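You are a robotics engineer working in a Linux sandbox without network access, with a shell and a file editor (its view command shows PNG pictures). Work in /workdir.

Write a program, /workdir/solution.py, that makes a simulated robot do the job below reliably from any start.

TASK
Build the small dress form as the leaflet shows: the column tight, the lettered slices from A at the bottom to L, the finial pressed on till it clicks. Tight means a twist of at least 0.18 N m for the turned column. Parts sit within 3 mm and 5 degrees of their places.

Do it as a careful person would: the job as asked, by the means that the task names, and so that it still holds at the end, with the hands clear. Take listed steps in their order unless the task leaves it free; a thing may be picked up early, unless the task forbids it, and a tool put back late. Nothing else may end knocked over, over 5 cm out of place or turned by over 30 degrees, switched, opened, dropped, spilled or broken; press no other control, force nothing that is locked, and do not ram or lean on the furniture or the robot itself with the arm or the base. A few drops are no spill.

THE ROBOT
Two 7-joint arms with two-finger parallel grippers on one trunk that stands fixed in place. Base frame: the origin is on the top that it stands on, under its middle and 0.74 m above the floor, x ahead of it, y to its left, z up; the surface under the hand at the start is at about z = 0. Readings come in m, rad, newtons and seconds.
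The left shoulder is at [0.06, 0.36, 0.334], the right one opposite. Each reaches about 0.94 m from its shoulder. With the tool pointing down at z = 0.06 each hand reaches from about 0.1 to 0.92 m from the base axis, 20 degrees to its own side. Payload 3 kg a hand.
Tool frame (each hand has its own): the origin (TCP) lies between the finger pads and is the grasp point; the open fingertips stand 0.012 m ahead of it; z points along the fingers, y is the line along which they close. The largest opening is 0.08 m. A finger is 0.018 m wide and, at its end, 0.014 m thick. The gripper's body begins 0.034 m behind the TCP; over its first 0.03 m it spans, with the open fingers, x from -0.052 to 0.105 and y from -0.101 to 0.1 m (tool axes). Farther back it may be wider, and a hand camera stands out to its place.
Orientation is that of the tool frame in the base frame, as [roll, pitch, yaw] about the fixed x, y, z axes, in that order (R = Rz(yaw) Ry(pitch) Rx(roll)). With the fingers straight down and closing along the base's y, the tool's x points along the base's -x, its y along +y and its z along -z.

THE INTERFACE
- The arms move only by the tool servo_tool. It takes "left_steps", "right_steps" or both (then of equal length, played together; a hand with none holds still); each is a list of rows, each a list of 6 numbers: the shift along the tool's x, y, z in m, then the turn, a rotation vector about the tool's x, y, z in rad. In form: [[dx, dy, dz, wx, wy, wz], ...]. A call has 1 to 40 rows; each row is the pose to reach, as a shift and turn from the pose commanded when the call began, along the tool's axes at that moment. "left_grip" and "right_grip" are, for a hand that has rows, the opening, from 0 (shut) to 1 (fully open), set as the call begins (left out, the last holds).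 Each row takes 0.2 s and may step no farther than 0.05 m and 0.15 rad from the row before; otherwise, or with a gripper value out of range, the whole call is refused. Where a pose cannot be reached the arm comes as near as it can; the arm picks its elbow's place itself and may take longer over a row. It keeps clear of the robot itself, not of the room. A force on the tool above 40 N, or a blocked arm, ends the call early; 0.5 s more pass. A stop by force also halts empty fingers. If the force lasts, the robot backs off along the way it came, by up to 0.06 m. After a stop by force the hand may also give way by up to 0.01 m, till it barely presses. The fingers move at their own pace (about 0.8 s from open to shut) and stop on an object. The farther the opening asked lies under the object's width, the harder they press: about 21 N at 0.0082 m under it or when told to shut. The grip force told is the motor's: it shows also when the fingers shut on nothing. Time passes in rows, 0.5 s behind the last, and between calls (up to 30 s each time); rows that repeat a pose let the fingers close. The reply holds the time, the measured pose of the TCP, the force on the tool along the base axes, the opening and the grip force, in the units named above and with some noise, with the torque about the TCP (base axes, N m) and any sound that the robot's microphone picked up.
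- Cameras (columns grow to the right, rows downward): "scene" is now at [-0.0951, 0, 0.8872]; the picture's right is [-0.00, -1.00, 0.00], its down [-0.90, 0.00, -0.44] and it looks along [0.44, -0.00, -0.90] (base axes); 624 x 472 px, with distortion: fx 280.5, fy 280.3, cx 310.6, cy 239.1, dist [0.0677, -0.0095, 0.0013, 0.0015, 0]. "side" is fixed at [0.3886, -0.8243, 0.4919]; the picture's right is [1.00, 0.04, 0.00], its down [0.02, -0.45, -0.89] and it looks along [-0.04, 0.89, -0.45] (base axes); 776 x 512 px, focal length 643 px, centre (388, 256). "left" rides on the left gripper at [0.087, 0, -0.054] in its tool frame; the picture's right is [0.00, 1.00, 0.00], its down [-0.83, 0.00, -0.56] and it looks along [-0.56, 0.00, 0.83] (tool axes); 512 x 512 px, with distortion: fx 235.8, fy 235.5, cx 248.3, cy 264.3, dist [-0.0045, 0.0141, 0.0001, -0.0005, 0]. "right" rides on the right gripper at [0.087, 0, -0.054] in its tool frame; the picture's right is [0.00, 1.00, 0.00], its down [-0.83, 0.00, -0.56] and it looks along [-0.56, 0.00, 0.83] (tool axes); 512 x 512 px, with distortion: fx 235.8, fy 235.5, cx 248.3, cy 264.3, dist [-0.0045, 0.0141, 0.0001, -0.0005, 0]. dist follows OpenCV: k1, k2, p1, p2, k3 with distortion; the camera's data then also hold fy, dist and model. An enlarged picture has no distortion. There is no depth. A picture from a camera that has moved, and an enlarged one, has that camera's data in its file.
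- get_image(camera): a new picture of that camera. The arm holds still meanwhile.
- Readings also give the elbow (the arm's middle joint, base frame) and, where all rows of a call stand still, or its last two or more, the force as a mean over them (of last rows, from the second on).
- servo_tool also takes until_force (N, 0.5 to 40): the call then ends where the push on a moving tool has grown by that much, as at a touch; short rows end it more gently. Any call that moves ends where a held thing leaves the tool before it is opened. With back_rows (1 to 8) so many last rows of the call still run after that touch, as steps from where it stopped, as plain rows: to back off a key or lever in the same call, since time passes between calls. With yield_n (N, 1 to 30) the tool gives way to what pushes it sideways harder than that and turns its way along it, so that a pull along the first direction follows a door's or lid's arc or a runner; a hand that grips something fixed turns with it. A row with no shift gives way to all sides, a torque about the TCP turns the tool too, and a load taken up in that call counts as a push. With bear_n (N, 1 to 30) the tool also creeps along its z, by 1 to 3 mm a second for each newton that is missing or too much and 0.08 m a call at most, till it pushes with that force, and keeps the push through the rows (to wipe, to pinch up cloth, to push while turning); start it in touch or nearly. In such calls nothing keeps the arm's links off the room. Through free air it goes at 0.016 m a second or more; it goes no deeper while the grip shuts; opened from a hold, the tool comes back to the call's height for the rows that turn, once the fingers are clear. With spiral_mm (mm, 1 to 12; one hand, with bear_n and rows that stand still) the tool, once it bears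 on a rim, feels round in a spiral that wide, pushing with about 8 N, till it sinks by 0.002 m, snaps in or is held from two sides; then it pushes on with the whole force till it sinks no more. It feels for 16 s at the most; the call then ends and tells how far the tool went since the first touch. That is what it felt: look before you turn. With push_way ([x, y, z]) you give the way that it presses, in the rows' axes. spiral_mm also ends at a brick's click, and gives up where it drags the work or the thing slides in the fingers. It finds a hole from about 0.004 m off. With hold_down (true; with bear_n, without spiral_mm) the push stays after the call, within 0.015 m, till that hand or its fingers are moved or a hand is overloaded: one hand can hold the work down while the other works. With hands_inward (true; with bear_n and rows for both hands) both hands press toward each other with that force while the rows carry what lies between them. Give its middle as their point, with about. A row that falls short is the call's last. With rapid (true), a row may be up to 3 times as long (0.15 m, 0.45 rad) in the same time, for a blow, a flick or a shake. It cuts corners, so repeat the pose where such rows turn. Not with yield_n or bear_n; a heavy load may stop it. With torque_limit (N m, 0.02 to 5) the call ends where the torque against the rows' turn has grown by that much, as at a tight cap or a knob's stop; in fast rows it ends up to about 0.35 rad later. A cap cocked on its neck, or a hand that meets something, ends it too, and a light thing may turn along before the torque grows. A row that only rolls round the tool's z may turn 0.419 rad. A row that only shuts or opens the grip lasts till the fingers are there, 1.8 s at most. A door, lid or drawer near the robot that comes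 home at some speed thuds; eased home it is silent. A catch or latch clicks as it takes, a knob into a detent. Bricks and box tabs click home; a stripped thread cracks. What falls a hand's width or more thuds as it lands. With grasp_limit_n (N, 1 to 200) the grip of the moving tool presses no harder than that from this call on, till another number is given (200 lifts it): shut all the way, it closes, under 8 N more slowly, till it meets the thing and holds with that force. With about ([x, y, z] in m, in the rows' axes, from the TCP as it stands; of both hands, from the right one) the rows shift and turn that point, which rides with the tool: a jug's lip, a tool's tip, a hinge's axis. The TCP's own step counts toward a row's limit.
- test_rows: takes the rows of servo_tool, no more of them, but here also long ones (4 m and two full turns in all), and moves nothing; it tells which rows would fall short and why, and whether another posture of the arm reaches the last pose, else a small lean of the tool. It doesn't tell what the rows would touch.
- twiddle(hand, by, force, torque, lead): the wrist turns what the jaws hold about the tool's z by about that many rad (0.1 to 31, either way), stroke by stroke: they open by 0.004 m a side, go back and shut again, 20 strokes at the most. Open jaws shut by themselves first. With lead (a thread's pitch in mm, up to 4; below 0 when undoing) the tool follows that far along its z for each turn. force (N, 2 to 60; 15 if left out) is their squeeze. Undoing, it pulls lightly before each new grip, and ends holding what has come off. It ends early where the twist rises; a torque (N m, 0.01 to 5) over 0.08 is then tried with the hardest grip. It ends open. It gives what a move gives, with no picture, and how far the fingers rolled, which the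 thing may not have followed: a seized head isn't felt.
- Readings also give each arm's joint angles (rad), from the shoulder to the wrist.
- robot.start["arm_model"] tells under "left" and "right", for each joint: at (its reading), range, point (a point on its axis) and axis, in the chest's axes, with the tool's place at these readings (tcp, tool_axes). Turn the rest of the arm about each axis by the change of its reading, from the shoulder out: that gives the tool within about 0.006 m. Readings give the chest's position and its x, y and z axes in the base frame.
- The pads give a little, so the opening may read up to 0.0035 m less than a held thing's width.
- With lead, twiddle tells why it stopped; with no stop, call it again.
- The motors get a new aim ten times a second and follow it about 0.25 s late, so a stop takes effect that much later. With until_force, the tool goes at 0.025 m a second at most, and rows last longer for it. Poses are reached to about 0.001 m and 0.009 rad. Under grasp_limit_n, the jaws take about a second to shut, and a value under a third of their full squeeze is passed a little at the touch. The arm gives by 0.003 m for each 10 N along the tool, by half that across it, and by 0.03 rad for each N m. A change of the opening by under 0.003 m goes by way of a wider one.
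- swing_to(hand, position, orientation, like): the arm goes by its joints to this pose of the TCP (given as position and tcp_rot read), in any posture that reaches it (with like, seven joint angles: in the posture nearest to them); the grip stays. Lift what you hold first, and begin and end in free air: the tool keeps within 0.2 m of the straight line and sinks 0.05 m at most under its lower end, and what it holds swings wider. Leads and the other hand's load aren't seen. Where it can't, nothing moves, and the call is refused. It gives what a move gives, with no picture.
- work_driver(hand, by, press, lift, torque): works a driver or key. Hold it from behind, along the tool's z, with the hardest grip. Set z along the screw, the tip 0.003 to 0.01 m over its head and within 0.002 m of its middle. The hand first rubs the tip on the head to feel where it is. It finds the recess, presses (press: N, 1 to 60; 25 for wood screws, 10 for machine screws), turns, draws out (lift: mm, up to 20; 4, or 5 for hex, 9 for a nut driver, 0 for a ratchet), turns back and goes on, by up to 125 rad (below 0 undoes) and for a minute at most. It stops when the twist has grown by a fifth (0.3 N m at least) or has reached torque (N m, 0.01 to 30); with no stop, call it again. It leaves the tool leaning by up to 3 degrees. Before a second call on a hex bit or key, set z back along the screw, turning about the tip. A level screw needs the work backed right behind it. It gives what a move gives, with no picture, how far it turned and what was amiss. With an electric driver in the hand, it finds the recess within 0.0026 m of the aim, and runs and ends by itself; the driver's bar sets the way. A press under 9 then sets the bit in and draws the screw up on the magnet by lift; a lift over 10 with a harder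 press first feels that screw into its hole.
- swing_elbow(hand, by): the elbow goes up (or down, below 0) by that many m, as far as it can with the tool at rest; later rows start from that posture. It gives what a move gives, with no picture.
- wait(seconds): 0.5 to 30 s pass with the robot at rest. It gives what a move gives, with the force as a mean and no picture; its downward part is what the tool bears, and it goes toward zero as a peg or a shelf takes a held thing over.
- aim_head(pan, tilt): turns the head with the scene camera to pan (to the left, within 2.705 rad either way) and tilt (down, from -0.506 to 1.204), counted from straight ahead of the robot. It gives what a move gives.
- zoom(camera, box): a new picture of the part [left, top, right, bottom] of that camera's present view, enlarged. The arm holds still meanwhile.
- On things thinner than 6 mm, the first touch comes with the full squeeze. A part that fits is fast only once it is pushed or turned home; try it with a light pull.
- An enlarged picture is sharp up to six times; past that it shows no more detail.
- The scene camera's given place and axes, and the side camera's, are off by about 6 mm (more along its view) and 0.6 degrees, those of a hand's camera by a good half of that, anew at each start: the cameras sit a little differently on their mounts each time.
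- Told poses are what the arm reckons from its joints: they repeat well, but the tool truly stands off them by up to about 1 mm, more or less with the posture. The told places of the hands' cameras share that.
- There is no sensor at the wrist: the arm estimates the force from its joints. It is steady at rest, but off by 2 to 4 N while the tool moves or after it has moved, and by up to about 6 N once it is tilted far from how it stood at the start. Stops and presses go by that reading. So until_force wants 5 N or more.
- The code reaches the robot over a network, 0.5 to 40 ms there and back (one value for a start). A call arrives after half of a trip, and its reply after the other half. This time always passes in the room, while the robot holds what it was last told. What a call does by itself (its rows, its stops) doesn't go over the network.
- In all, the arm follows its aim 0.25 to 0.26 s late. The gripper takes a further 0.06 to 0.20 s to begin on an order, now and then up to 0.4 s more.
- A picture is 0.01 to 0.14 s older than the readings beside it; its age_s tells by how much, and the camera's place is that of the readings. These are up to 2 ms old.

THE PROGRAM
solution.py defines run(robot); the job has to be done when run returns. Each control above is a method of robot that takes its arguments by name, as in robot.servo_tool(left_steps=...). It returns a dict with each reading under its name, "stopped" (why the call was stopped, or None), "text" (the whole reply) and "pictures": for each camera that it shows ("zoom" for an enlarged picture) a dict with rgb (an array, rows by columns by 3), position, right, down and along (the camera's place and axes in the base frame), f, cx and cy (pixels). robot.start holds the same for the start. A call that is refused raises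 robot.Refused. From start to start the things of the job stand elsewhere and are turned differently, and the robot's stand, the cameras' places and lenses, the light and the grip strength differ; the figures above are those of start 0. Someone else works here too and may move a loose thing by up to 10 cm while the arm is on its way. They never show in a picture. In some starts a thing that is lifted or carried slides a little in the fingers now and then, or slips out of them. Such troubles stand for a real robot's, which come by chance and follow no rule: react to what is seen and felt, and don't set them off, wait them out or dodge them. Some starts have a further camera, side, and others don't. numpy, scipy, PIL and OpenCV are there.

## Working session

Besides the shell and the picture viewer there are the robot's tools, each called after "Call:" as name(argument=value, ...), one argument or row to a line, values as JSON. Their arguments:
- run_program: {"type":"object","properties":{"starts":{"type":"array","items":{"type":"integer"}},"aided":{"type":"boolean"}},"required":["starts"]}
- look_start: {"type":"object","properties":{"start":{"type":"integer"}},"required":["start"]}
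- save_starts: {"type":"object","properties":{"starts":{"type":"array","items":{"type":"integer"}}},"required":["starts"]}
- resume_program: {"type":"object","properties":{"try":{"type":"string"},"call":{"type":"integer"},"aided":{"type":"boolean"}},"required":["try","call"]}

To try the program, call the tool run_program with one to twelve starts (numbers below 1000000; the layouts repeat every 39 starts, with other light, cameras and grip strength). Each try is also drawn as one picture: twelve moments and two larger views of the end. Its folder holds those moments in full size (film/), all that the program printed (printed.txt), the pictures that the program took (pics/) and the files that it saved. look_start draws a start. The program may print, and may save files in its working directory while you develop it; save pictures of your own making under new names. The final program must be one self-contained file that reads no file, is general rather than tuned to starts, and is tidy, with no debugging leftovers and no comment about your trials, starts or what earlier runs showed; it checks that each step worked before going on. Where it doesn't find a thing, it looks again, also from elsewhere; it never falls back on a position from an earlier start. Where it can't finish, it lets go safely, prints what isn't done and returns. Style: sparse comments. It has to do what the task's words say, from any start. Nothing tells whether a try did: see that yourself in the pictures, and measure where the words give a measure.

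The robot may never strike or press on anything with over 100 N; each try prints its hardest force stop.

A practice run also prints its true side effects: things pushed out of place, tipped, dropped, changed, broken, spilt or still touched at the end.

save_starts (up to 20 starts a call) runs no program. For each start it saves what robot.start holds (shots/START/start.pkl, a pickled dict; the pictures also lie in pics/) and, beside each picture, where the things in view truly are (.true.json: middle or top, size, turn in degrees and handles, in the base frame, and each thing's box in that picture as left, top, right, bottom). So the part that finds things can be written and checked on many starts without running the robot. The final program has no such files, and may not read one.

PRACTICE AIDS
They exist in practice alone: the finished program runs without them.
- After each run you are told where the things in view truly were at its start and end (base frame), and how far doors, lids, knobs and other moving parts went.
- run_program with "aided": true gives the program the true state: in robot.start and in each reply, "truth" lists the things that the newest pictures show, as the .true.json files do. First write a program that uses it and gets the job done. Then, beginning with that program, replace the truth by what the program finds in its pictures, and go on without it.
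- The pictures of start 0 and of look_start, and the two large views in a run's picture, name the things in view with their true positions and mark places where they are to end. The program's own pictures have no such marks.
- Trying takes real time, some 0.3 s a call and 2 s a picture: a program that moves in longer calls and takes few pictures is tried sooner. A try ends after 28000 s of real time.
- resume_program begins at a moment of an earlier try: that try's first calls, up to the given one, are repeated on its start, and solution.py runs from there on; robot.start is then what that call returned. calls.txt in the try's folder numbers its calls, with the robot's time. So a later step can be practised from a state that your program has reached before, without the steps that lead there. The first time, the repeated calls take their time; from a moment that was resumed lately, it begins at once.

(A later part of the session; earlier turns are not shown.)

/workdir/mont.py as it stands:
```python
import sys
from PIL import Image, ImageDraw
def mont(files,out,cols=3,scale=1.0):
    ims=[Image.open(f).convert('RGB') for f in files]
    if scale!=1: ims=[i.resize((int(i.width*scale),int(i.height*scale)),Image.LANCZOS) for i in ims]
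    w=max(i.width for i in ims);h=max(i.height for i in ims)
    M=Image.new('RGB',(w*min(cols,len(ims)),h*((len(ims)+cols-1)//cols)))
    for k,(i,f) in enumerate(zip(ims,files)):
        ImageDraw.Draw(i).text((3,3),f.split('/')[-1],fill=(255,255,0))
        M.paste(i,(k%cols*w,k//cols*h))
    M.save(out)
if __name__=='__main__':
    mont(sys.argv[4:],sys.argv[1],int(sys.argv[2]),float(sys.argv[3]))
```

View /tmp/a.png

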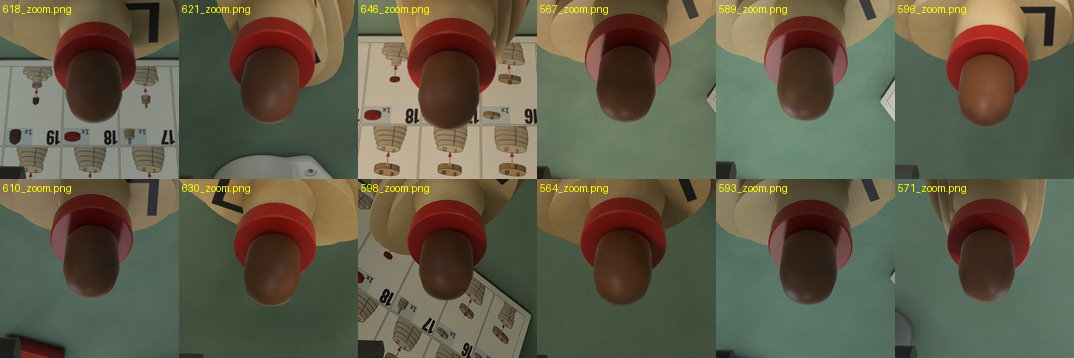

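Call:
run_program(
  starts=[202800,210603,218405,226207,234025,241810,249611,257412,265214,273037,280833,288618],
)

```text
start 202800: the program ran to its end; ended at 608 s after 526 calls; force stops 0; side effects: none; picture: runs/048_start202800/film.png
truly, at the start (base frame, m): form foot middle [0.386, 0.033, 0.022], turned -92.0 degrees; column collar middle [0.149, 0.033, 0.005], turned -37.0 degrees; hip plate middle [0.499, 0.021, 0.011], turned -99.0 degrees; form slice middle [0.327, 0.205, 0.01], turned -94.0 degrees; form slice middle [0.145, -0.217, 0.01], turned -155.0 degrees; form slice middle [0.233, 0.172, 0.01], turned 80.0 degrees; form slice middle [0.35, -0.163, 0.01], turned -96.0 degrees; form slice middle [0.524, 0.29, 0.01], turned -88.0 degrees; form slice middle [0.57, -0.25, 0.01], turned 63.0 degrees; form slice middle [0.472, 0.177, 0.01], turned 6.0 degrees; form slice middle [0.256, -0.157, 0.01], turned 110.0 degrees; form slice middle [0.381, 0.314, 0.01], turned 79.0 degrees; form slice middle [0.281, -0.302, 0.01], turned 76.0 degrees; form slice middle [0.255, 0.078, 0.01], turned 165.0 degrees; form slice middle [0.486, -0.09, 0.011], turned -110.0 degrees; form neck middle [0.473, 0.362, 0.019], turned 3.0 degrees
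truly, at the end (base frame, m): form foot middle [0.386, 0.032, 0.022], turned -89.0 degrees; column collar middle [0.386, 0.032, 0.027], turned -4.0 degrees; hip plate middle [0.387, 0.031, 0.092], turned -157.0 degrees; form slice middle [0.387, 0.03, 0.106], turned -157.0 degrees; form slice middle [0.387, 0.03, 0.119], turned -157.0 degrees; form slice middle [0.387, 0.031, 0.132], turned -157.0 degrees; form slice middle [0.386, 0.032, 0.145], turned -157.0 degrees; form slice middle [0.386, 0.033, 0.158], turned -157.0 degrees; form slice middle [0.385, 0.033, 0.171], turned -156.0 degrees; form slice middle [0.385, 0.033, 0.184], turned -156.0 degrees; form slice middle [0.385, 0.034, 0.197], turned -156.0 degrees; form slice middle [0.384, 0.037, 0.21], turned -156.0 degrees; form slice middle [0.386, 0.034, 0.223], turned -156.0 degrees; form slice middle [0.387, 0.031, 0.236], turned -156.0 degrees; form slice middle [0.387, 0.031, 0.25], turned -156.0 degrees; form neck middle [0.387, 0.032, 0.271], turned -38.0 degrees
The dress form is built.

start 210603: the program ran to its end; ended at 589 s after 491 calls; force stops 0; side effects: none; picture: runs/048_start210603/film.png
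truly, at the start (base frame, m): form foot middle [0.46, 0.081, 0.022], turned -173.0 degrees; column collar middle [0.273, -0.068, 0.005], turned 163.0 degrees; hip plate middle [0.454, 0.405, 0.011], turned 11.0 degrees; form slice middle [0.335, 0.19, 0.01], turned -176.0 degrees; form slice middle [0.164, -0.194, 0.01], turned -84.0 degrees; form slice middle [0.197, 0.389, 0.01], turned 158.0 degrees; form slice middle [0.358, -0.06, 0.01], turned 105.0 degrees; form slice middle [0.5, 0.309, 0.01], turned -123.0 degrees; form slice middle [0.408, -0.197, 0.01], turned 64.0 degrees; form slice middle [0.428, 0.201, 0.01], turned 115.0 degrees; form slice middle [0.158, 0.001, 0.01], turned 52.0 degrees; form slice middle [0.361, 0.3, 0.01], turned -97.0 degrees; form slice middle [0.306, -0.257, 0.01], turned 148.0 degrees; form slice middle [0.163, 0.118, 0.01], turned -130.0 degrees; form slice middle [0.493, -0.114, 0.011], turned 8.0 degrees; form neck middle [0.29, 0.331, 0.019], turned 28.0 degrees
truly, at the end (base frame, m): form foot middle [0.46, 0.081, 0.022], turned -173.0 degrees; column collar middle [0.46, 0.081, 0.027], turned 155.0 degrees; hip plate middle [0.461, 0.083, 0.092], turned -23.0 degrees; form slice middle [0.461, 0.083, 0.106], turned -23.0 degrees; form slice middle [0.461, 0.084, 0.119], turned -23.0 degrees; form slice middle [0.461, 0.084, 0.132], turned -22.0 degrees; form slice middle [0.461, 0.083, 0.145], turned -22.0 degrees; form slice middle [0.461, 0.081, 0.158], turned -22.0 degrees; form slice middle [0.46, 0.08, 0.171], turned -22.0 degrees; form slice middle [0.46, 0.08, 0.184], turned -22.0 degrees; form slice middle [0.459, 0.079, 0.197], turned -22.0 degrees; form slice middle [0.459, 0.077, 0.21], turned -22.0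 degrees; form slice middle [0.459, 0.08, 0.223], turned -21.0 degrees; form slice middle [0.461, 0.082, 0.236], turned -21.0 degrees; form slice middle [0.461, 0.083, 0.25], turned -21.0 degrees; form neck middle [0.46, 0.081, 0.271], turned 15.0 degrees
The dress form is built.

start 218405: the program ran to its end; ended at 683 s after 584 calls; force stops 0; side effects: none; picture: runs/048_start218405/film.png
truly, at the start (base frame, m): form foot middle [0.372, -0.043, 0.022], turned -89.0 degrees; column collar middle [0.319, 0.17, 0.005], turned 18.0 degrees; hip plate middle [0.494, -0.043, 0.011], turned 109.0 degrees; form slice middle [0.355, 0.083, 0.01], turned -4.0 degrees; form slice middle [0.255, -0.408, 0.01], turned 140.0 degrees; form slice middle [0.23, 0.179, 0.01], turned -177.0 degrees; form slice middle [0.394, -0.159, 0.01], turned 160.0 degrees; form slice middle [0.573, 0.203, 0.01], turned -79.0 degrees; form slice middle [0.561, -0.328, 0.01], turned 162.0 degrees; form slice middle [0.468, 0.085, 0.01], turned 38.0 degrees; form slice middle [0.103, -0.184, 0.01], turned -123.0 degrees; form slice middle [0.411, 0.19, 0.01], turned -97.0 degrees; form slice middle [0.321, -0.305, 0.01], turned 5.0 degrees; form slice middle [0.161, 0.035, 0.01], turned -110.0 degrees; form slice middle [0.461, -0.267, 0.011], turned 4.0 degrees; form neck middle [0.21, 0.289, 0.019], turned 57.0 degrees
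truly, at the end (base frame, m): form foot middle [0.372, -0.043, 0.022], turned -87.0 degrees; column collar middle [0.372, -0.043, 0.027], turned 11.0 degrees; hip plate middle [0.372, -0.042, 0.092], turned 0.0 degrees; form slice middle [0.372, -0.042, 0.106], turned 0.0 degrees; form slice middle [0.372, -0.041, 0.119], turned 0.0 degrees; form slice middle [0.372, -0.042, 0.132], turned 0.0 degrees; form slice middle [0.372, -0.042, 0.145], turned 0.0 degrees; form slice middle [0.372, -0.044, 0.158], turned 0.0 degrees; form slice middle [0.373, -0.045, 0.171], turned 0.0 degrees; form slice middle [0.373, -0.045, 0.184], turned 0.0 degrees; form slice middle [0.373, -0.046, 0.197], turned 0.0 degrees; form slice middle [0.373, -0.048, 0.21], turned 0.0 degrees; form slice middle [0.373, -0.045, 0.223], turned 0.0 degrees; form slice middle [0.373, -0.042, 0.236], turned 0.0 degrees; form slice middle [0.373, -0.041, 0.25], turned -1.0 degrees; form neck middle [0.374, -0.043, 0.271], turned 105.0 degrees
Trying again: the left hand has no clear way.
Trying again: the left hand has no clear way.
The dress form is built.

start 226207: the program ran to its end; ended at 721 s after 580 calls; force stops 0; side effects: none; picture: runs/048_start226207/film.png
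truly, at the start (base frame, m): form foot middle [0.356, 0.003, 0.022], turned -80.0 degrees; column collar middle [0.138, 0.031, 0.005], turned 111.0 degrees; hip plate middle [0.489, 0.042, 0.011], turned -77.0 degrees; form slice middle [0.408, 0.165, 0.01], turned -96.0 degrees; form slice middle [0.273, -0.313, 0.01], turned 158.0 degrees; form slice middle [0.059, 0.159, 0.01], turned 54.0 degrees; form slice middle [0.363, -0.134, 0.01], turned -99.0 degrees; form slice middle [0.437, 0.276, 0.01], turned -41.0 degrees; form slice middle [0.474, -0.171, 0.01], turned -163.0 degrees; form slice middle [0.492, 0.157, 0.01], turned -177.0 degrees; form slice middle [0.248, -0.113, 0.01], turned 7.0 degrees; form slice middle [0.387, 0.384, 0.01], turned 168.0 degrees; form slice middle [0.459, -0.266, 0.01], turned 84.0 degrees; form slice middle [0.305, 0.161, 0.01], turned 121.0 degrees; form slice middle [0.506, -0.089, 0.011], turned 105.0 degrees; form neck middle [0.591, 0.328, 0.019], turned -117.0 degrees
truly, at the end (base frame, m): form foot middle [0.356, 0.004, 0.022], turned -80.0 degrees; column collar middle [0.356, 0.003, 0.027], turned 143.0 degrees; hip plate middle [0.356, 0.005, 0.092], turned 0.0 degrees; form slice middle [0.356, 0.005, 0.106], turned 0.0 degrees; form slice middle [0.356, 0.006, 0.119], turned 0.0 degrees; form slice middle [0.356, 0.005, 0.132], turned 0.0 degrees; form slice middle [0.356, 0.004, 0.145], turned 0.0 degrees; form slice middle [0.356, 0.003, 0.158], turned 0.0 degrees; form slice middle [0.356, 0.002, 0.171], turned 0.0 degrees; form slice middle [0.356, 0.002, 0.184], turned -1.0 degrees; form slice middle [0.357, 0.001, 0.197], turned -1.0 degrees; form slice middle [0.357, -0.002, 0.21], turned -1.0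 degrees; form slice middle [0.357, 0.001, 0.223], turned -1.0 degrees; form slice middle [0.356, 0.003, 0.236], turned -1.0 degrees; form slice middle [0.357, 0.004, 0.25], turned -1.0 degrees; form neck middle [0.357, 0.003, 0.271], turned -160.0 degrees
The dress form is built.

start 234025: the program ran to its end; ended at 745 s after 590 calls; force stops 0; side effects: none; picture: runs/048_start234025/film.png
truly, at the start (base frame, m): form foot middle [0.32, -0.02, 0.022], turned -114.0 degrees; column collar middle [0.108, 0.003, 0.005], turned -60.0 degrees; hip plate middle [0.447, -0.036, 0.011], turned -99.0 degrees; form slice middle [0.328, 0.123, 0.01], turned -89.0 degrees; form slice middle [0.244, -0.334, 0.01], turned -92.0 degrees; form slice middle [0.237, 0.31, 0.01], turned -3.0 degrees; form slice middle [0.329, -0.169, 0.01], turned -14.0 degrees; form slice middle [0.479, 0.263, 0.01], turned -79.0 degrees; form slice middle [0.425, -0.291, 0.01], turned -60.0 degrees; form slice middle [0.41, 0.129, 0.01], turned -117.0 degrees; form slice middle [0.082, -0.08, 0.01], turned -163.0 degrees; form slice middle [0.375, 0.264, 0.01], turned 50.0 degrees; form slice middle [0.325, -0.273, 0.01], turned -87.0 degrees; form slice middle [0.185, 0.05, 0.01], turned -95.0 degrees; form slice middle [0.424, -0.163, 0.011], turned 24.0 degrees; form neck middle [0.169, 0.396, 0.019], turned -70.0 degrees
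truly, at the end (base frame, m): form foot middle [0.319, -0.02, 0.022], turned -113.0 degrees; column collar middle [0.319, -0.02, 0.027], turned -72.0 degrees; hip plate middle [0.319, -0.021, 0.092], turned -179.0 degrees; form slice middle [0.319, -0.021, 0.106], turned -179.0 degrees; form slice middle [0.32, -0.022, 0.119], turned -180.0 degrees; form slice middle [0.32, -0.021, 0.132], turned -180.0 degrees; form slice middle [0.32, -0.021, 0.145], turned -180.0 degrees; form slice middle [0.319, -0.02, 0.158], turned -179.0 degrees; form slice middle [0.319, -0.019, 0.171], turned -179.0 degrees; form slice middle [0.319, -0.018, 0.184], turned -179.0 degrees; form slice middle [0.319, -0.017, 0.197], turned -179.0 degrees; form slice middle [0.319, -0.015, 0.21], turned -179.0 degrees; form slice middle [0.319, -0.017, 0.223], turned -179.0 degrees; form slice middle [0.319, -0.021, 0.236], turned -180.0 degrees; form slice middle [0.32, -0.022, 0.25], turned -179.0 degrees; form neck middle [0.32, -0.02, 0.271], turned -133.0 degrees
Trying again: K has moved or fallen.
The dress form is built.

start 241810: the program ran to its end; ended at 682 s after 571 calls; force stops 0; side effects: none; picture: runs/048_start241810/film.png
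truly, at the start (base frame, m): form foot middle [0.327, 0.087, 0.022], turned -90.0 degrees; column collar middle [0.168, -0.016, 0.005], turned 12.0 degrees; hip plate middle [0.446, 0.122, 0.011], turned -75.0 degrees; form slice middle [0.354, 0.224, 0.01], turned -101.0 degrees; form slice middle [0.103, -0.117, 0.01], turned -46.0 degrees; form slice middle [0.139, 0.255, 0.01], turned -175.0 degrees; form slice middle [0.338, -0.079, 0.01], turned -84.0 degrees; form slice middle [0.425, 0.364, 0.01], turned -72.0 degrees; form slice middle [0.514, -0.173, 0.01], turned 178.0 degrees; form slice middle [0.434, 0.243, 0.01], turned -94.0 degrees; form slice middle [0.259, -0.062, 0.01], turned 94.0 degrees; form slice middle [0.316, 0.332, 0.01], turned -82.0 degrees; form slice middle [0.296, -0.185, 0.01], turned 29.0 degrees; form slice middle [0.198, 0.097, 0.01], turned 34.0 degrees; form slice middle [0.454, 0.026, 0.011], turned 97.0 degrees; form neck middle [0.202, 0.432, 0.019], turned 63.0 degrees
truly, at the end (base frame, m): form foot middle [0.327, 0.087, 0.022], turned -88.0 degrees; column collar middle [0.327, 0.087, 0.027], turned 9.0 degrees; hip plate middle [0.328, 0.088, 0.092], turned -23.0 degrees; form slice middle [0.328, 0.088, 0.106], turned -23.0 degrees; form slice middle [0.329, 0.089, 0.119], turned -23.0 degrees; form slice middle [0.329, 0.088, 0.132], turned -23.0 degrees; form slice middle [0.329, 0.087, 0.145], turned -23.0 degrees; form slice middle [0.328, 0.086, 0.158], turned -23.0 degrees; form slice middle [0.328, 0.085, 0.171], turned -22.0 degrees; form slice middle [0.328, 0.085, 0.184], turned -23.0 degrees; form slice middle [0.327, 0.084, 0.197], turned -23.0 degrees; form slice middle [0.326, 0.082, 0.21],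 turned -23.0 degrees; form slice middle [0.328, 0.084, 0.223], turned -23.0 degrees; form slice middle [0.329, 0.087, 0.236], turned -23.0 degrees; form slice middle [0.33, 0.088, 0.25], turned -23.0 degrees; form neck middle [0.329, 0.086, 0.271], turned 12.0 degrees
Trying again: L has moved or fallen.
Trying again: it found no way there; nothing moved.
The dress form is built.

start 249611: the program ran to its end; ended at 650 s after 548 calls; force stops 0; side effects: none; picture: runs/048_start249611/film.png
truly, at the start (base frame, m): form foot middle [0.337, -0.024, 0.022], turned -90.0 degrees; column collar middle [0.232, 0.032, 0.005], turned -11.0 degrees; hip plate middle [0.45, 0.018, 0.011], turned -87.0 degrees; form slice middle [0.324, 0.115, 0.01], turned -45.0 degrees; form slice middle [0.113, -0.239, 0.01], turned -8.0 degrees; form slice middle [0.189, 0.269, 0.01], turned -38.0 degrees; form slice middle [0.346, -0.164, 0.01], turned -89.0 degrees; form slice middle [0.492, 0.324, 0.01], turned 28.0 degrees; form slice middle [0.448, -0.315, 0.01], turned -94.0 degrees; form slice middle [0.439, 0.144, 0.01], turned 71.0 degrees; form slice middle [0.251, -0.226, 0.01], turned 78.0 degrees; form slice middle [0.297, 0.247, 0.01], turned -84.0 degrees; form slice middle [0.354, -0.309, 0.01], turned -134.0 degrees; form slice middle [0.144, 0.066, 0.01], turned 27.0 degrees; form slice middle [0.422, -0.21, 0.011], turned -6.0 degrees; form neck middle [0.395, 0.253, 0.019], turned -51.0 degrees
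truly, at the end (base frame, m): form foot middle [0.337, -0.025, 0.022], turned -86.0 degrees; column collar middle [0.336, -0.025, 0.027], turned 10.0 degrees; hip plate middle [0.337, -0.023, 0.092], turned 0.0 degrees; form slice middle [0.337, -0.023, 0.106], turned 0.0 degrees; form slice middle [0.336, -0.023, 0.119], turned 0.0 degrees; form slice middle [0.336, -0.023, 0.132], turned 0.0 degrees; form slice middle [0.337, -0.024, 0.145], turned 0.0 degrees; form slice middle [0.337, -0.026, 0.158], turned 1.0 degrees; form slice middle [0.336, -0.026, 0.171], turned 1.0 degrees; form slice middle [0.336, -0.027, 0.184], turned 1.0 degrees; form slice middle [0.336, -0.027, 0.197], turned 1.0 degrees; form slice middle [0.336, -0.03, 0.21], turned 1.0 degrees; form slice middle [0.336, -0.028, 0.223], turned 1.0 degrees; form slice middle [0.336, -0.025, 0.236], turned 1.0 degrees; form slice middle [0.336, -0.024, 0.25], turned 1.0 degrees; form neck middle [0.336, -0.025, 0.271], turned -55.0 degrees
Trying again: G has moved or fallen.
The dress form is built.

start 257412: the program ran to its end; ended at 727 s after 636 calls; force stops 0; side effects: none; picture: runs/048_start257412/film.png
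truly, at the start (base frame, m): form foot middle [0.387, -0.094, 0.022], turned 101.0 degrees; column collar middle [0.177, 0.119, 0.005], turned -81.0 degrees; hip plate middle [0.502, -0.067, 0.011], turned -92.0 degrees; form slice middle [0.395, 0.101, 0.01], turned 124.0 degrees; form slice middle [0.249, -0.37, 0.01], turned 41.0 degrees; form slice middle [0.175, 0.213, 0.01], turned 16.0 degrees; form slice middle [0.375, -0.263, 0.01], turned -9.0 degrees; form slice middle [0.633, 0.232, 0.01], turned -141.0 degrees; form slice middle [0.569, -0.392, 0.01], turned 90.0 degrees; form slice middle [0.492, 0.048, 0.01], turned -69.0 degrees; form slice middle [0.187, -0.206, 0.01], turned -8.0 degrees; form slice middle [0.287, 0.241, 0.01], turned 9.0 degrees; form slice middle [0.388, -0.364, 0.01], turned 162.0 degrees; form slice middle [0.226, -0.026, 0.01], turned -95.0 degrees; form slice middle [0.483, -0.296, 0.011], turned 71.0 degrees; form neck middle [0.449, 0.293, 0.019], turned 100.0 degrees
truly, at the end (base frame, m): form foot middle [0.388, -0.095, 0.022], turned 103.0 degrees; column collar middle [0.388, -0.095, 0.027], turned -127.0 degrees; hip plate middle [0.389, -0.094, 0.092], turned -48.0 degrees; form slice middle [0.389, -0.095, 0.106], turned -48.0 degrees; form slice middle [0.39, -0.094, 0.119], turned -48.0 degrees; form slice middle [0.389, -0.095, 0.132], turned -48.0 degrees; form slice middle [0.388, -0.095, 0.145], turned -48.0 degrees; form slice middle [0.387, -0.096, 0.158], turned -48.0 degrees; form slice middle [0.387, -0.096, 0.171], turned -48.0 degrees; form slice middle [0.387, -0.096, 0.184], turned -48.0 degrees; form slice middle [0.386, -0.096, 0.197], turned -49.0 degrees; form slice middle [0.385, -0.098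, 0.21], turned -49.0 degrees; form slice middle [0.387, -0.096, 0.223], turned -49.0 degrees; form slice middle [0.389, -0.095, 0.236], turned -49.0 degrees; form slice middle [0.39, -0.094, 0.25], turned -49.0 degrees; form neck middle [0.388, -0.095, 0.271], turned 85.0 degrees
Trying again: C does not go onto B.
Trying again: J has moved or fallen.
Trying again: L has moved or fallen.
The dress form is built.

start 265214: the program ran to its end; ended at 706 s after 590 calls; force stops 0; side effects: none; picture: runs/048_start265214/film.png
truly, at the start (base frame, m): form foot middle [0.348, 0.014, 0.022], turned -97.0 degrees; column collar middle [0.103, 0.164, 0.005], turned -105.0 degrees; hip plate middle [0.478, -0.006, 0.011], turned -93.0 degrees; form slice middle [0.321, 0.142, 0.01], turned 85.0 degrees; form slice middle [0.313, -0.254, 0.01], turned -71.0 degrees; form slice middle [0.246, 0.383, 0.01], turned -155.0 degrees; form slice middle [0.387, -0.108, 0.01], turned -23.0 degrees; form slice middle [0.452, 0.243, 0.01], turned -3.0 degrees; form slice middle [0.532, -0.304, 0.01], turned -54.0 degrees; form slice middle [0.468, 0.132, 0.01], turned -22.0 degrees; form slice middle [0.174, -0.146, 0.01], turned -106.0 degrees; form slice middle [0.349, 0.274, 0.01], turned -92.0 degrees; form slice middle [0.426, -0.267, 0.01], turned 168.0 degrees; form slice middle [0.202, 0.079, 0.01], turned 158.0 degrees; form slice middle [0.474, -0.149, 0.011], turned -109.0 degrees; form neck middle [0.09, 0.221, 0.019], turned -48.0 degrees
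truly, at the end (base frame, m): form foot middle [0.348, 0.014, 0.022], turned -93.0 degrees; column collar middle [0.348, 0.014, 0.027], turned -136.0 degrees; hip plate middle [0.349, 0.016, 0.092], turned -22.0 degrees; form slice middle [0.35, 0.015, 0.106], turned -23.0 degrees; form slice middle [0.35, 0.016, 0.119], turned -22.0 degrees; form slice middle [0.35, 0.015, 0.132], turned -22.0 degrees; form slice middle [0.349, 0.014, 0.145], turned -22.0 degrees; form slice middle [0.349, 0.013, 0.158], turned -22.0 degrees; form slice middle [0.349, 0.013, 0.171], turned -22.0 degrees; form slice middle [0.349, 0.013, 0.184], turned -22.0 degrees; form slice middle [0.348, 0.012, 0.197], turned -22.0 degrees; form slice middle [0.347, 0.01, 0.21], turned -22.0 degrees; form slice middle [0.349, 0.013, 0.223], turned -22.0 degrees; form slice middle [0.35, 0.016, 0.236], turned -21.0 degrees; form slice middle [0.35, 0.016, 0.25], turned -21.0 degrees; form neck middle [0.35, 0.015, 0.271], turned -14.0 degrees
Trying again: hip has moved or fallen.
Trying again: it found no way there; nothing moved.
The dress form is built.

start 273037: the program ran to its end; ended at 735 s after 623 calls; force stops 0; side effects: none; picture: runs/048_start273037/film.png
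truly, at the start (base frame, m): form foot middle [0.342, 0.43, 0.022], turned -98.0 degrees; column collar middle [0.189, 0.665, 0.005], turned 92.0 degrees; hip plate middle [0.491, 0.452, 0.011], turned -63.0 degrees; form slice middle [0.316, 0.549, 0.01], turned -167.0 degrees; form slice middle [0.26, 0.128, 0.01], turned 59.0 degrees; form slice middle [0.281, 0.724, 0.01], turned 72.0 degrees; form slice middle [0.382, 0.259, 0.01], turned -98.0 degrees; form slice middle [0.495, 0.628, 0.01], turned 94.0 degrees; form slice middle [0.541, 0.162, 0.01], turned -179.0 degrees; form slice middle [0.421, 0.572, 0.01], turned -62.0 degrees; form slice middle [0.18, 0.28, 0.01], turned -169.0 degrees; form slice middle [0.381, 0.744, 0.01], turned -84.0 degrees; form slice middle [0.286, 0.28, 0.01], turned 32.0 degrees; form slice middle [0.169, 0.508, 0.01], turned -15.0 degrees; form slice middle [0.453, 0.284, 0.011], turned 82.0 degrees; form neck middle [0.372, 0.648, 0.019], turned 113.0 degrees
truly, at the end (base frame, m): form foot middle [0.345, 0.43, 0.022], turned -96.0 degrees; column collar middle [0.345, 0.43, 0.027], turned 72.0 degrees; hip plate middle [0.346, 0.429, 0.092], turned -158.0 degrees; form slice middle [0.346, 0.428, 0.106], turned -158.0 degrees; form slice middle [0.346, 0.428, 0.119], turned -158.0 degrees; form slice middle [0.345, 0.429, 0.132], turned -157.0 degrees; form slice middle [0.345, 0.43, 0.145], turned -157.0 degrees; form slice middle [0.345, 0.431, 0.158], turned -157.0 degrees; form slice middle [0.345, 0.432, 0.171], turned -157.0 degrees; form slice middle [0.345, 0.432, 0.184], turned -157.0 degrees; form slice middle [0.344, 0.433, 0.197], turned -157.0 degrees; form slice middle [0.344, 0.435, 0.21], turned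 -157.0 degrees; form slice middle [0.345, 0.432, 0.223], turned -157.0 degrees; form slice middle [0.346, 0.43, 0.236], turned -158.0 degrees; form slice middle [0.347, 0.429, 0.25], turned -158.0 degrees; form neck middle [0.346, 0.431, 0.271], turned 92.0 degrees
Trying again: the left hand fell short.
Trying again: the left hand fell short.
The dress form is built.

start 280833: the program ran to its end; ended at 655 s after 556 calls; force stops 0; side effects: none; picture: runs/048_start280833/film.png
truly, at the start (base frame, m): form foot middle [0.415, -0.109, 0.022], turned -79.0 degrees; column collar middle [0.402, 0.243, 0.005], turned -77.0 degrees; hip plate middle [0.258, -0.101, 0.011], turned 53.0 degrees; form slice middle [0.348, 0.037, 0.01], turned -99.0 degrees; form slice middle [0.216, -0.429, 0.01], turned 167.0 degrees; form slice middle [0.164, 0.109, 0.01], turned 125.0 degrees; form slice middle [0.332, -0.258, 0.01], turned -152.0 degrees; form slice middle [0.494, 0.099, 0.01], turned -106.0 degrees; form slice middle [0.486, -0.36, 0.01], turned -110.0 degrees; form slice middle [0.474, 0.007, 0.01], turned 172.0 degrees; form slice middle [0.178, -0.303, 0.01], turned 165.0 degrees; form slice middle [0.382, 0.162, 0.01], turned 72.0 degrees; form slice middle [0.317, -0.362, 0.01], turned -79.0 degrees; form slice middle [0.186, 0.0, 0.01], turned 3.0 degrees; form slice middle [0.442, -0.269, 0.011], turned -56.0 degrees; form neck middle [0.295, 0.152, 0.019], turned 50.0 degrees
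truly, at the end (base frame, m): form foot middle [0.416, -0.11, 0.022], turned -76.0 degrees; column collar middle [0.416, -0.11, 0.027], turned -101.0 degrees; hip plate middle [0.416, -0.109, 0.092], turned 22.0 degrees; form slice middle [0.416, -0.109, 0.106], turned 22.0 degrees; form slice middle [0.416, -0.108, 0.119], turned 22.0 degrees; form slice middle [0.416, -0.108, 0.132], turned 22.0 degrees; form slice middle [0.417, -0.109, 0.145], turned 22.0 degrees; form slice middle [0.418, -0.111, 0.158], turned 22.0 degrees; form slice middle [0.418, -0.111, 0.171], turned 22.0 degrees; form slice middle [0.419, -0.112, 0.184], turned 22.0 degrees; form slice middle [0.42, -0.113, 0.197], turned 22.0 degrees; form slice middle [0.421, -0.115, 0.21], turned 22.0 degrees; form slice middle [0.42, -0.112, 0.223], turned 22.0 degrees; form slice middle [0.419, -0.109, 0.236], turned 22.0 degrees; form slice middle [0.419, -0.108, 0.25], turned 22.0 degrees; form neck middle [0.419, -0.109, 0.271], turned 24.0 degrees
The dress form is built.

start 288618: the program ran to its end; ended at 609 s after 541 calls; force stops 0; side effects: none; picture: runs/048_start288618/film.png
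truly, at the start (base frame, m): form foot middle [0.353, -0.049, 0.022], turned -84.0 degrees; column collar middle [0.175, -0.118, 0.005], turned 14.0 degrees; hip plate middle [0.482, -0.083, 0.011], turned 177.0 degrees; form slice middle [0.409, 0.087, 0.01], turned -79.0 degrees; form slice middle [0.27, -0.338, 0.01], turned 170.0 degrees; form slice middle [0.166, 0.208, 0.01], turned -66.0 degrees; form slice middle [0.351, -0.229, 0.01], turned -103.0 degrees; form slice middle [0.527, 0.212, 0.01], turned -134.0 degrees; form slice middle [0.535, -0.37, 0.01], turned -25.0 degrees; form slice middle [0.491, -0.006, 0.01], turned 95.0 degrees; form slice middle [0.218, -0.19, 0.01], turned -84.0 degrees; form slice middle [0.316, 0.08, 0.01], turned -75.0 degrees; form slice middle [0.392, -0.334, 0.01], turned -135.0 degrees; form slice middle [0.145, 0.04, 0.01], turned 89.0 degrees; form slice middle [0.47, -0.178, 0.011], turned -144.0 degrees; form neck middle [0.247, 0.267, 0.019], turned -38.0 degrees
truly, at the end (base frame, m): form foot middle [0.352, -0.049, 0.022], turned -82.0 degrees; column collar middle [0.353, -0.049, 0.027], turned 42.0 degrees; hip plate middle [0.352, -0.05, 0.092], turned -179.0 degrees; form slice middle [0.353, -0.05, 0.106], turned -180.0 degrees; form slice middle [0.353, -0.051, 0.119], turned -180.0 degrees; form slice middle [0.353, -0.05, 0.132], turned 180.0 degrees; form slice middle [0.353, -0.049, 0.145], turned 180.0 degrees; form slice middle [0.353, -0.047, 0.158], turned 180.0 degrees; form slice middle [0.353, -0.047, 0.171], turned 180.0 degrees; form slice middle [0.353, -0.047, 0.184], turned 180.0 degrees; form slice middle [0.353, -0.046, 0.197], turned 180.0 degrees; form slice middle [0.353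, -0.044, 0.21], turned 180.0 degrees; form slice middle [0.353, -0.046, 0.223], turned 180.0 degrees; form slice middle [0.353, -0.049, 0.236], turned 180.0 degrees; form slice middle [0.353, -0.049, 0.25], turned 180.0 degrees; form neck middle [0.354, -0.048, 0.271], turned -56.0 degrees
Trying again: ring has moved or fallen.
The dress form is built.
```

```bash
cd /workdir && cmp solution.py old/final_v4.py && echo same && wc -l solution.py && ls -d runs/048_* && python3 mont.py /tmp/a.png 6 0.35 $(for d in runs/048_*; do ls $d/pics/*_zoom.png | sort -V | tail -1; done)
```

```text
same
2061 solution.py
runs/048_start202800
runs/048_start210603
runs/048_start218405
runs/048_start226207
runs/048_start234025
runs/048_start241810
runs/048_start249611
runs/048_start257412
runs/048_start265214
runs/048_start273037
runs/048_start280833
runs/048_start288618
```

```bash
cd /workdir && grep -nE "open\(|imwrite|imread|pickle|truth|np\.load|np\.save|\.save\(|TODO|DEBUG|debug" solution.py; echo ---; grep -nE "^import|^from" solution.py; echo ---; grep -n "#" solution.py | head -80; python3 -c "import solution; print(solution.run)"
```

```text
---
2:import contextlib
3:import copy
4:import functools
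5:import itertools
6:import re
7:from collections import Counter, namedtuple
9:import cv2
10:import numpy as np
11:from scipy import ndimage
12:from scipy.optimize import least_squares
13:from scipy.spatial.transform import Rotation
---
18:# Shares of a part's edges that must be found in a picture.
42:# ---------------------------------------------------------------- poses (4 x 4)
117:# ---------------------------------------------------------------- shapes of the parts
222:# Outlines of the printed letters on the slices' tops: x, y pairs in tenths of a mm.
250:# Half length, depth to the front and depth to the back of the oval plates, in mm.
280:# ---------------------------------------------------------------- measuring in pictures
282:# How many pixels away edges are looked for, round by round, when a guess is poor.
531:# ---------------------------------------------------------------- the arms
606:    # Spheres that cover the right arm: link, middle from the link's end, radius, in mm.
648:        # Near the base the elbow bends no farther, so the wrist goes to one side.
707:        # Farther to the side than this, the arm goes only where the table has been seen.
832:# ---------------------------------------------------------------- room to move
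935:        # The robot keeps its hands well away from the bases of its arms.
1023:            # Out of a tight place, rows may get through where a swing does not.
1028:# ---------------------------------------------------------------- grips
1030:# What a grip is good for; one that will do for mounting will also do for carrying.
1032:# tool is the hand's pose in the part's frame.
1034:# part is the part's pose in the tool frame.
1036:# A place to squeeze, with the fingertips' height over the part's bottom; lengths in mm.
1042:# Where a toppled round part is taken, in mm from its bottom.
1082:                # With the hand to one side, a closing finger pushes the part to the middle.
1097:        # The touch is in the middle of the face, or on the hand's side of it.
1134:# ---------------------------------------------------------------- finding things
1249:        # The head's bracket turns with it.
1265:                # What is not on the table is a drawing on a leaflet.
1339:# ---------------------------------------------------------------- planning
1343:# The part whose pin another part goes onto, where that is not the part right under it.
1410:            # The hip plate sets the way that all slices face.
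1508:        # As a last resort the stacked parts come off again, one at a time.
1529:# ---------------------------------------------------------------- keeping track
1663:        # A small change higher up is the play of the joints.
1712:                    # It has been taken for one of the other things on the table.
1733:        # A part that seems sunk into the table or the foot is nearer to the camera.
1740:# ---------------------------------------------------------------- building
1743:# The twist that is aimed at for the column, and the least that will do.
1745:# How far above its seat a part may stand before it is screwed or pressed home.
1808:        # A part that has turned in the fingers is put straight only if the hand has room to lean.
1813:        # An early touch at place after place means that the part hangs lower than thought.
1930:                # Bearing down keeps the foot from turning along.
1941:            # A stop before the thread's end may be mere rubbing; no stop after it means that the fingers slide.
<function run at 0x7f9c4a920cc0>
```

View /tmp/a.png

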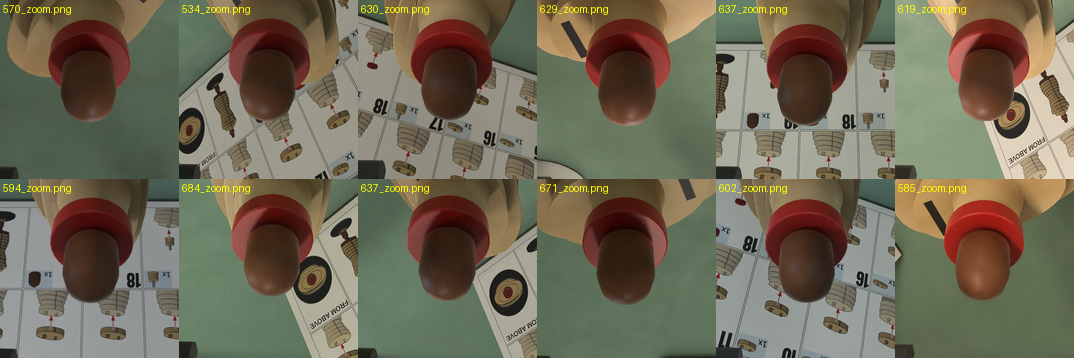

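```bash
cd /workdir && for d in runs/047_* runs/048_*; do echo "== $d"; cat $d/printed.txt; done
```

```text
== runs/047_start105579
Trying again: B has moved or fallen.
The dress form is built.
== runs/047_start116683
The dress form is built.
== runs/047_start127790
The dress form is built.
== runs/047_start138802
The dress form is built.
== runs/047_start149917
The dress form is built.
== runs/047_start160025
Trying again: neck has moved or fallen.
The dress form is built.
== runs/047_start171136
Trying again: hip has moved or fallen.
The dress form is built.
== runs/047_start50731
The dress form is built.
== runs/047_start61257
Trying again: it found no way there; nothing moved.
The dress form is built.
== runs/047_start72018
Trying again: C has moved or fallen.
Trying again: I has moved or fallen.
The dress form is built.
== runs/047_start83344
The dress form is built.
== runs/047_start94460
The dress form is built.
== runs/048_start202800
The dress form is built.
== runs/048_start210603
The dress form is built.
== runs/048_start218405
Trying again: the left hand has no clear way.
Trying again: the left hand has no clear way.
The dress form is built.
== runs/048_start226207
The dress form is built.
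== runs/048_start234025
Trying again: K has moved or fallen.
The dress form is built.
== runs/048_start241810
Trying again: L has moved or fallen.
Trying again: it found no way there; nothing moved.
The dress form is built.
== runs/048_start249611
Trying again: G has moved or fallen.
The dress form is built.
== runs/048_start257412
Trying again: C does not go onto B.
Trying again: J has moved or fallen.
Trying again: L has moved or fallen.
The dress form is built.
== runs/048_start265214
Trying again: hip has moved or fallen.
Trying again: it found no way there; nothing moved.
The dress form is built.
== runs/048_start273037
Trying again: the left hand fell short.
Trying again: the left hand fell short.
The dress form is built.
== runs/048_start280833
The dress form is built.
== runs/048_start288618
Trying again: ring has moved or fallen.
The dress form is built.
```

```bash
cd /workdir && ls runs/048_start280833 runs/048_start280833/film; ls runs/048_start280833/pics | tail -5; tail -15 runs/048_start280833/calls.txt | cut -c1-220; ls runs | tail -30; ls exp
```

```text
runs/048_start280833:
calls.txt
film
film.png
pics
printed.txt
solution.py

runs/048_start280833/film:
00_0s.png
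01_27s.png
02_71s.png
03_95s.png
04_120s.png
05_151s.png
06_211s.png
07_265s.png
08_331s.png
09_408s.png
10_568s.png
11_655s.png
593_zoom.png
596_zoom.json
596_zoom.png
602_zoom.json
602_zoom.png
542 640.8 s servo_tool
543 642.1 s servo_tool
544 643.0 s servo_tool
545 643.0 s zoom
546 643.9 s servo_tool
547 645.3 s swing_to
548 645.3 s zoom
549 646.5 s servo_tool
550 647.2 s servo_tool
551 650.2 s servo_tool
552 650.9 s servo_tool
553 651.9 s servo_tool
554 651.9 s zoom
555 652.7 s swing_to
556 655.2 s swing_to
045_start7837
046_start19525
046_start257
046_start42919
046_start46828
046_start7837
047_start105579
047_start116683
047_start127790
047_start138802
047_start149917
047_start160025
047_start171136
047_start50731
047_start61257
047_start72018
047_start83344
047_start94460
048_start202800
048_start210603
048_start218405
048_start226207
048_start234025
048_start241810
048_start249611
048_start257412
048_start265214
048_start273037
048_start280833
048_start288618
ar.py
base.py
bury.py
cal1.py
calsets.py
caltest.py
ck.py
col.py
conv.py
dbg.py
dbg6.py
dev.py
dig.py
drift.py
e1.py
e2.py
e3.py
e4.py
e5.py
e6.py
fin.py
flip.py
ko.py
land.py
lay.py
leaf.py
lean.py
letters.py
lib.py
lib_old.py
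mock.py
mock_old.py
plan_test.py
probe.py
relief_view.py
shapes.py
slope.py
slope2.py
sub.py
sv.py
sv2.py
svcheck.py
t1.py
t2.py
t3.py
where.py
why.py
why2.py
```

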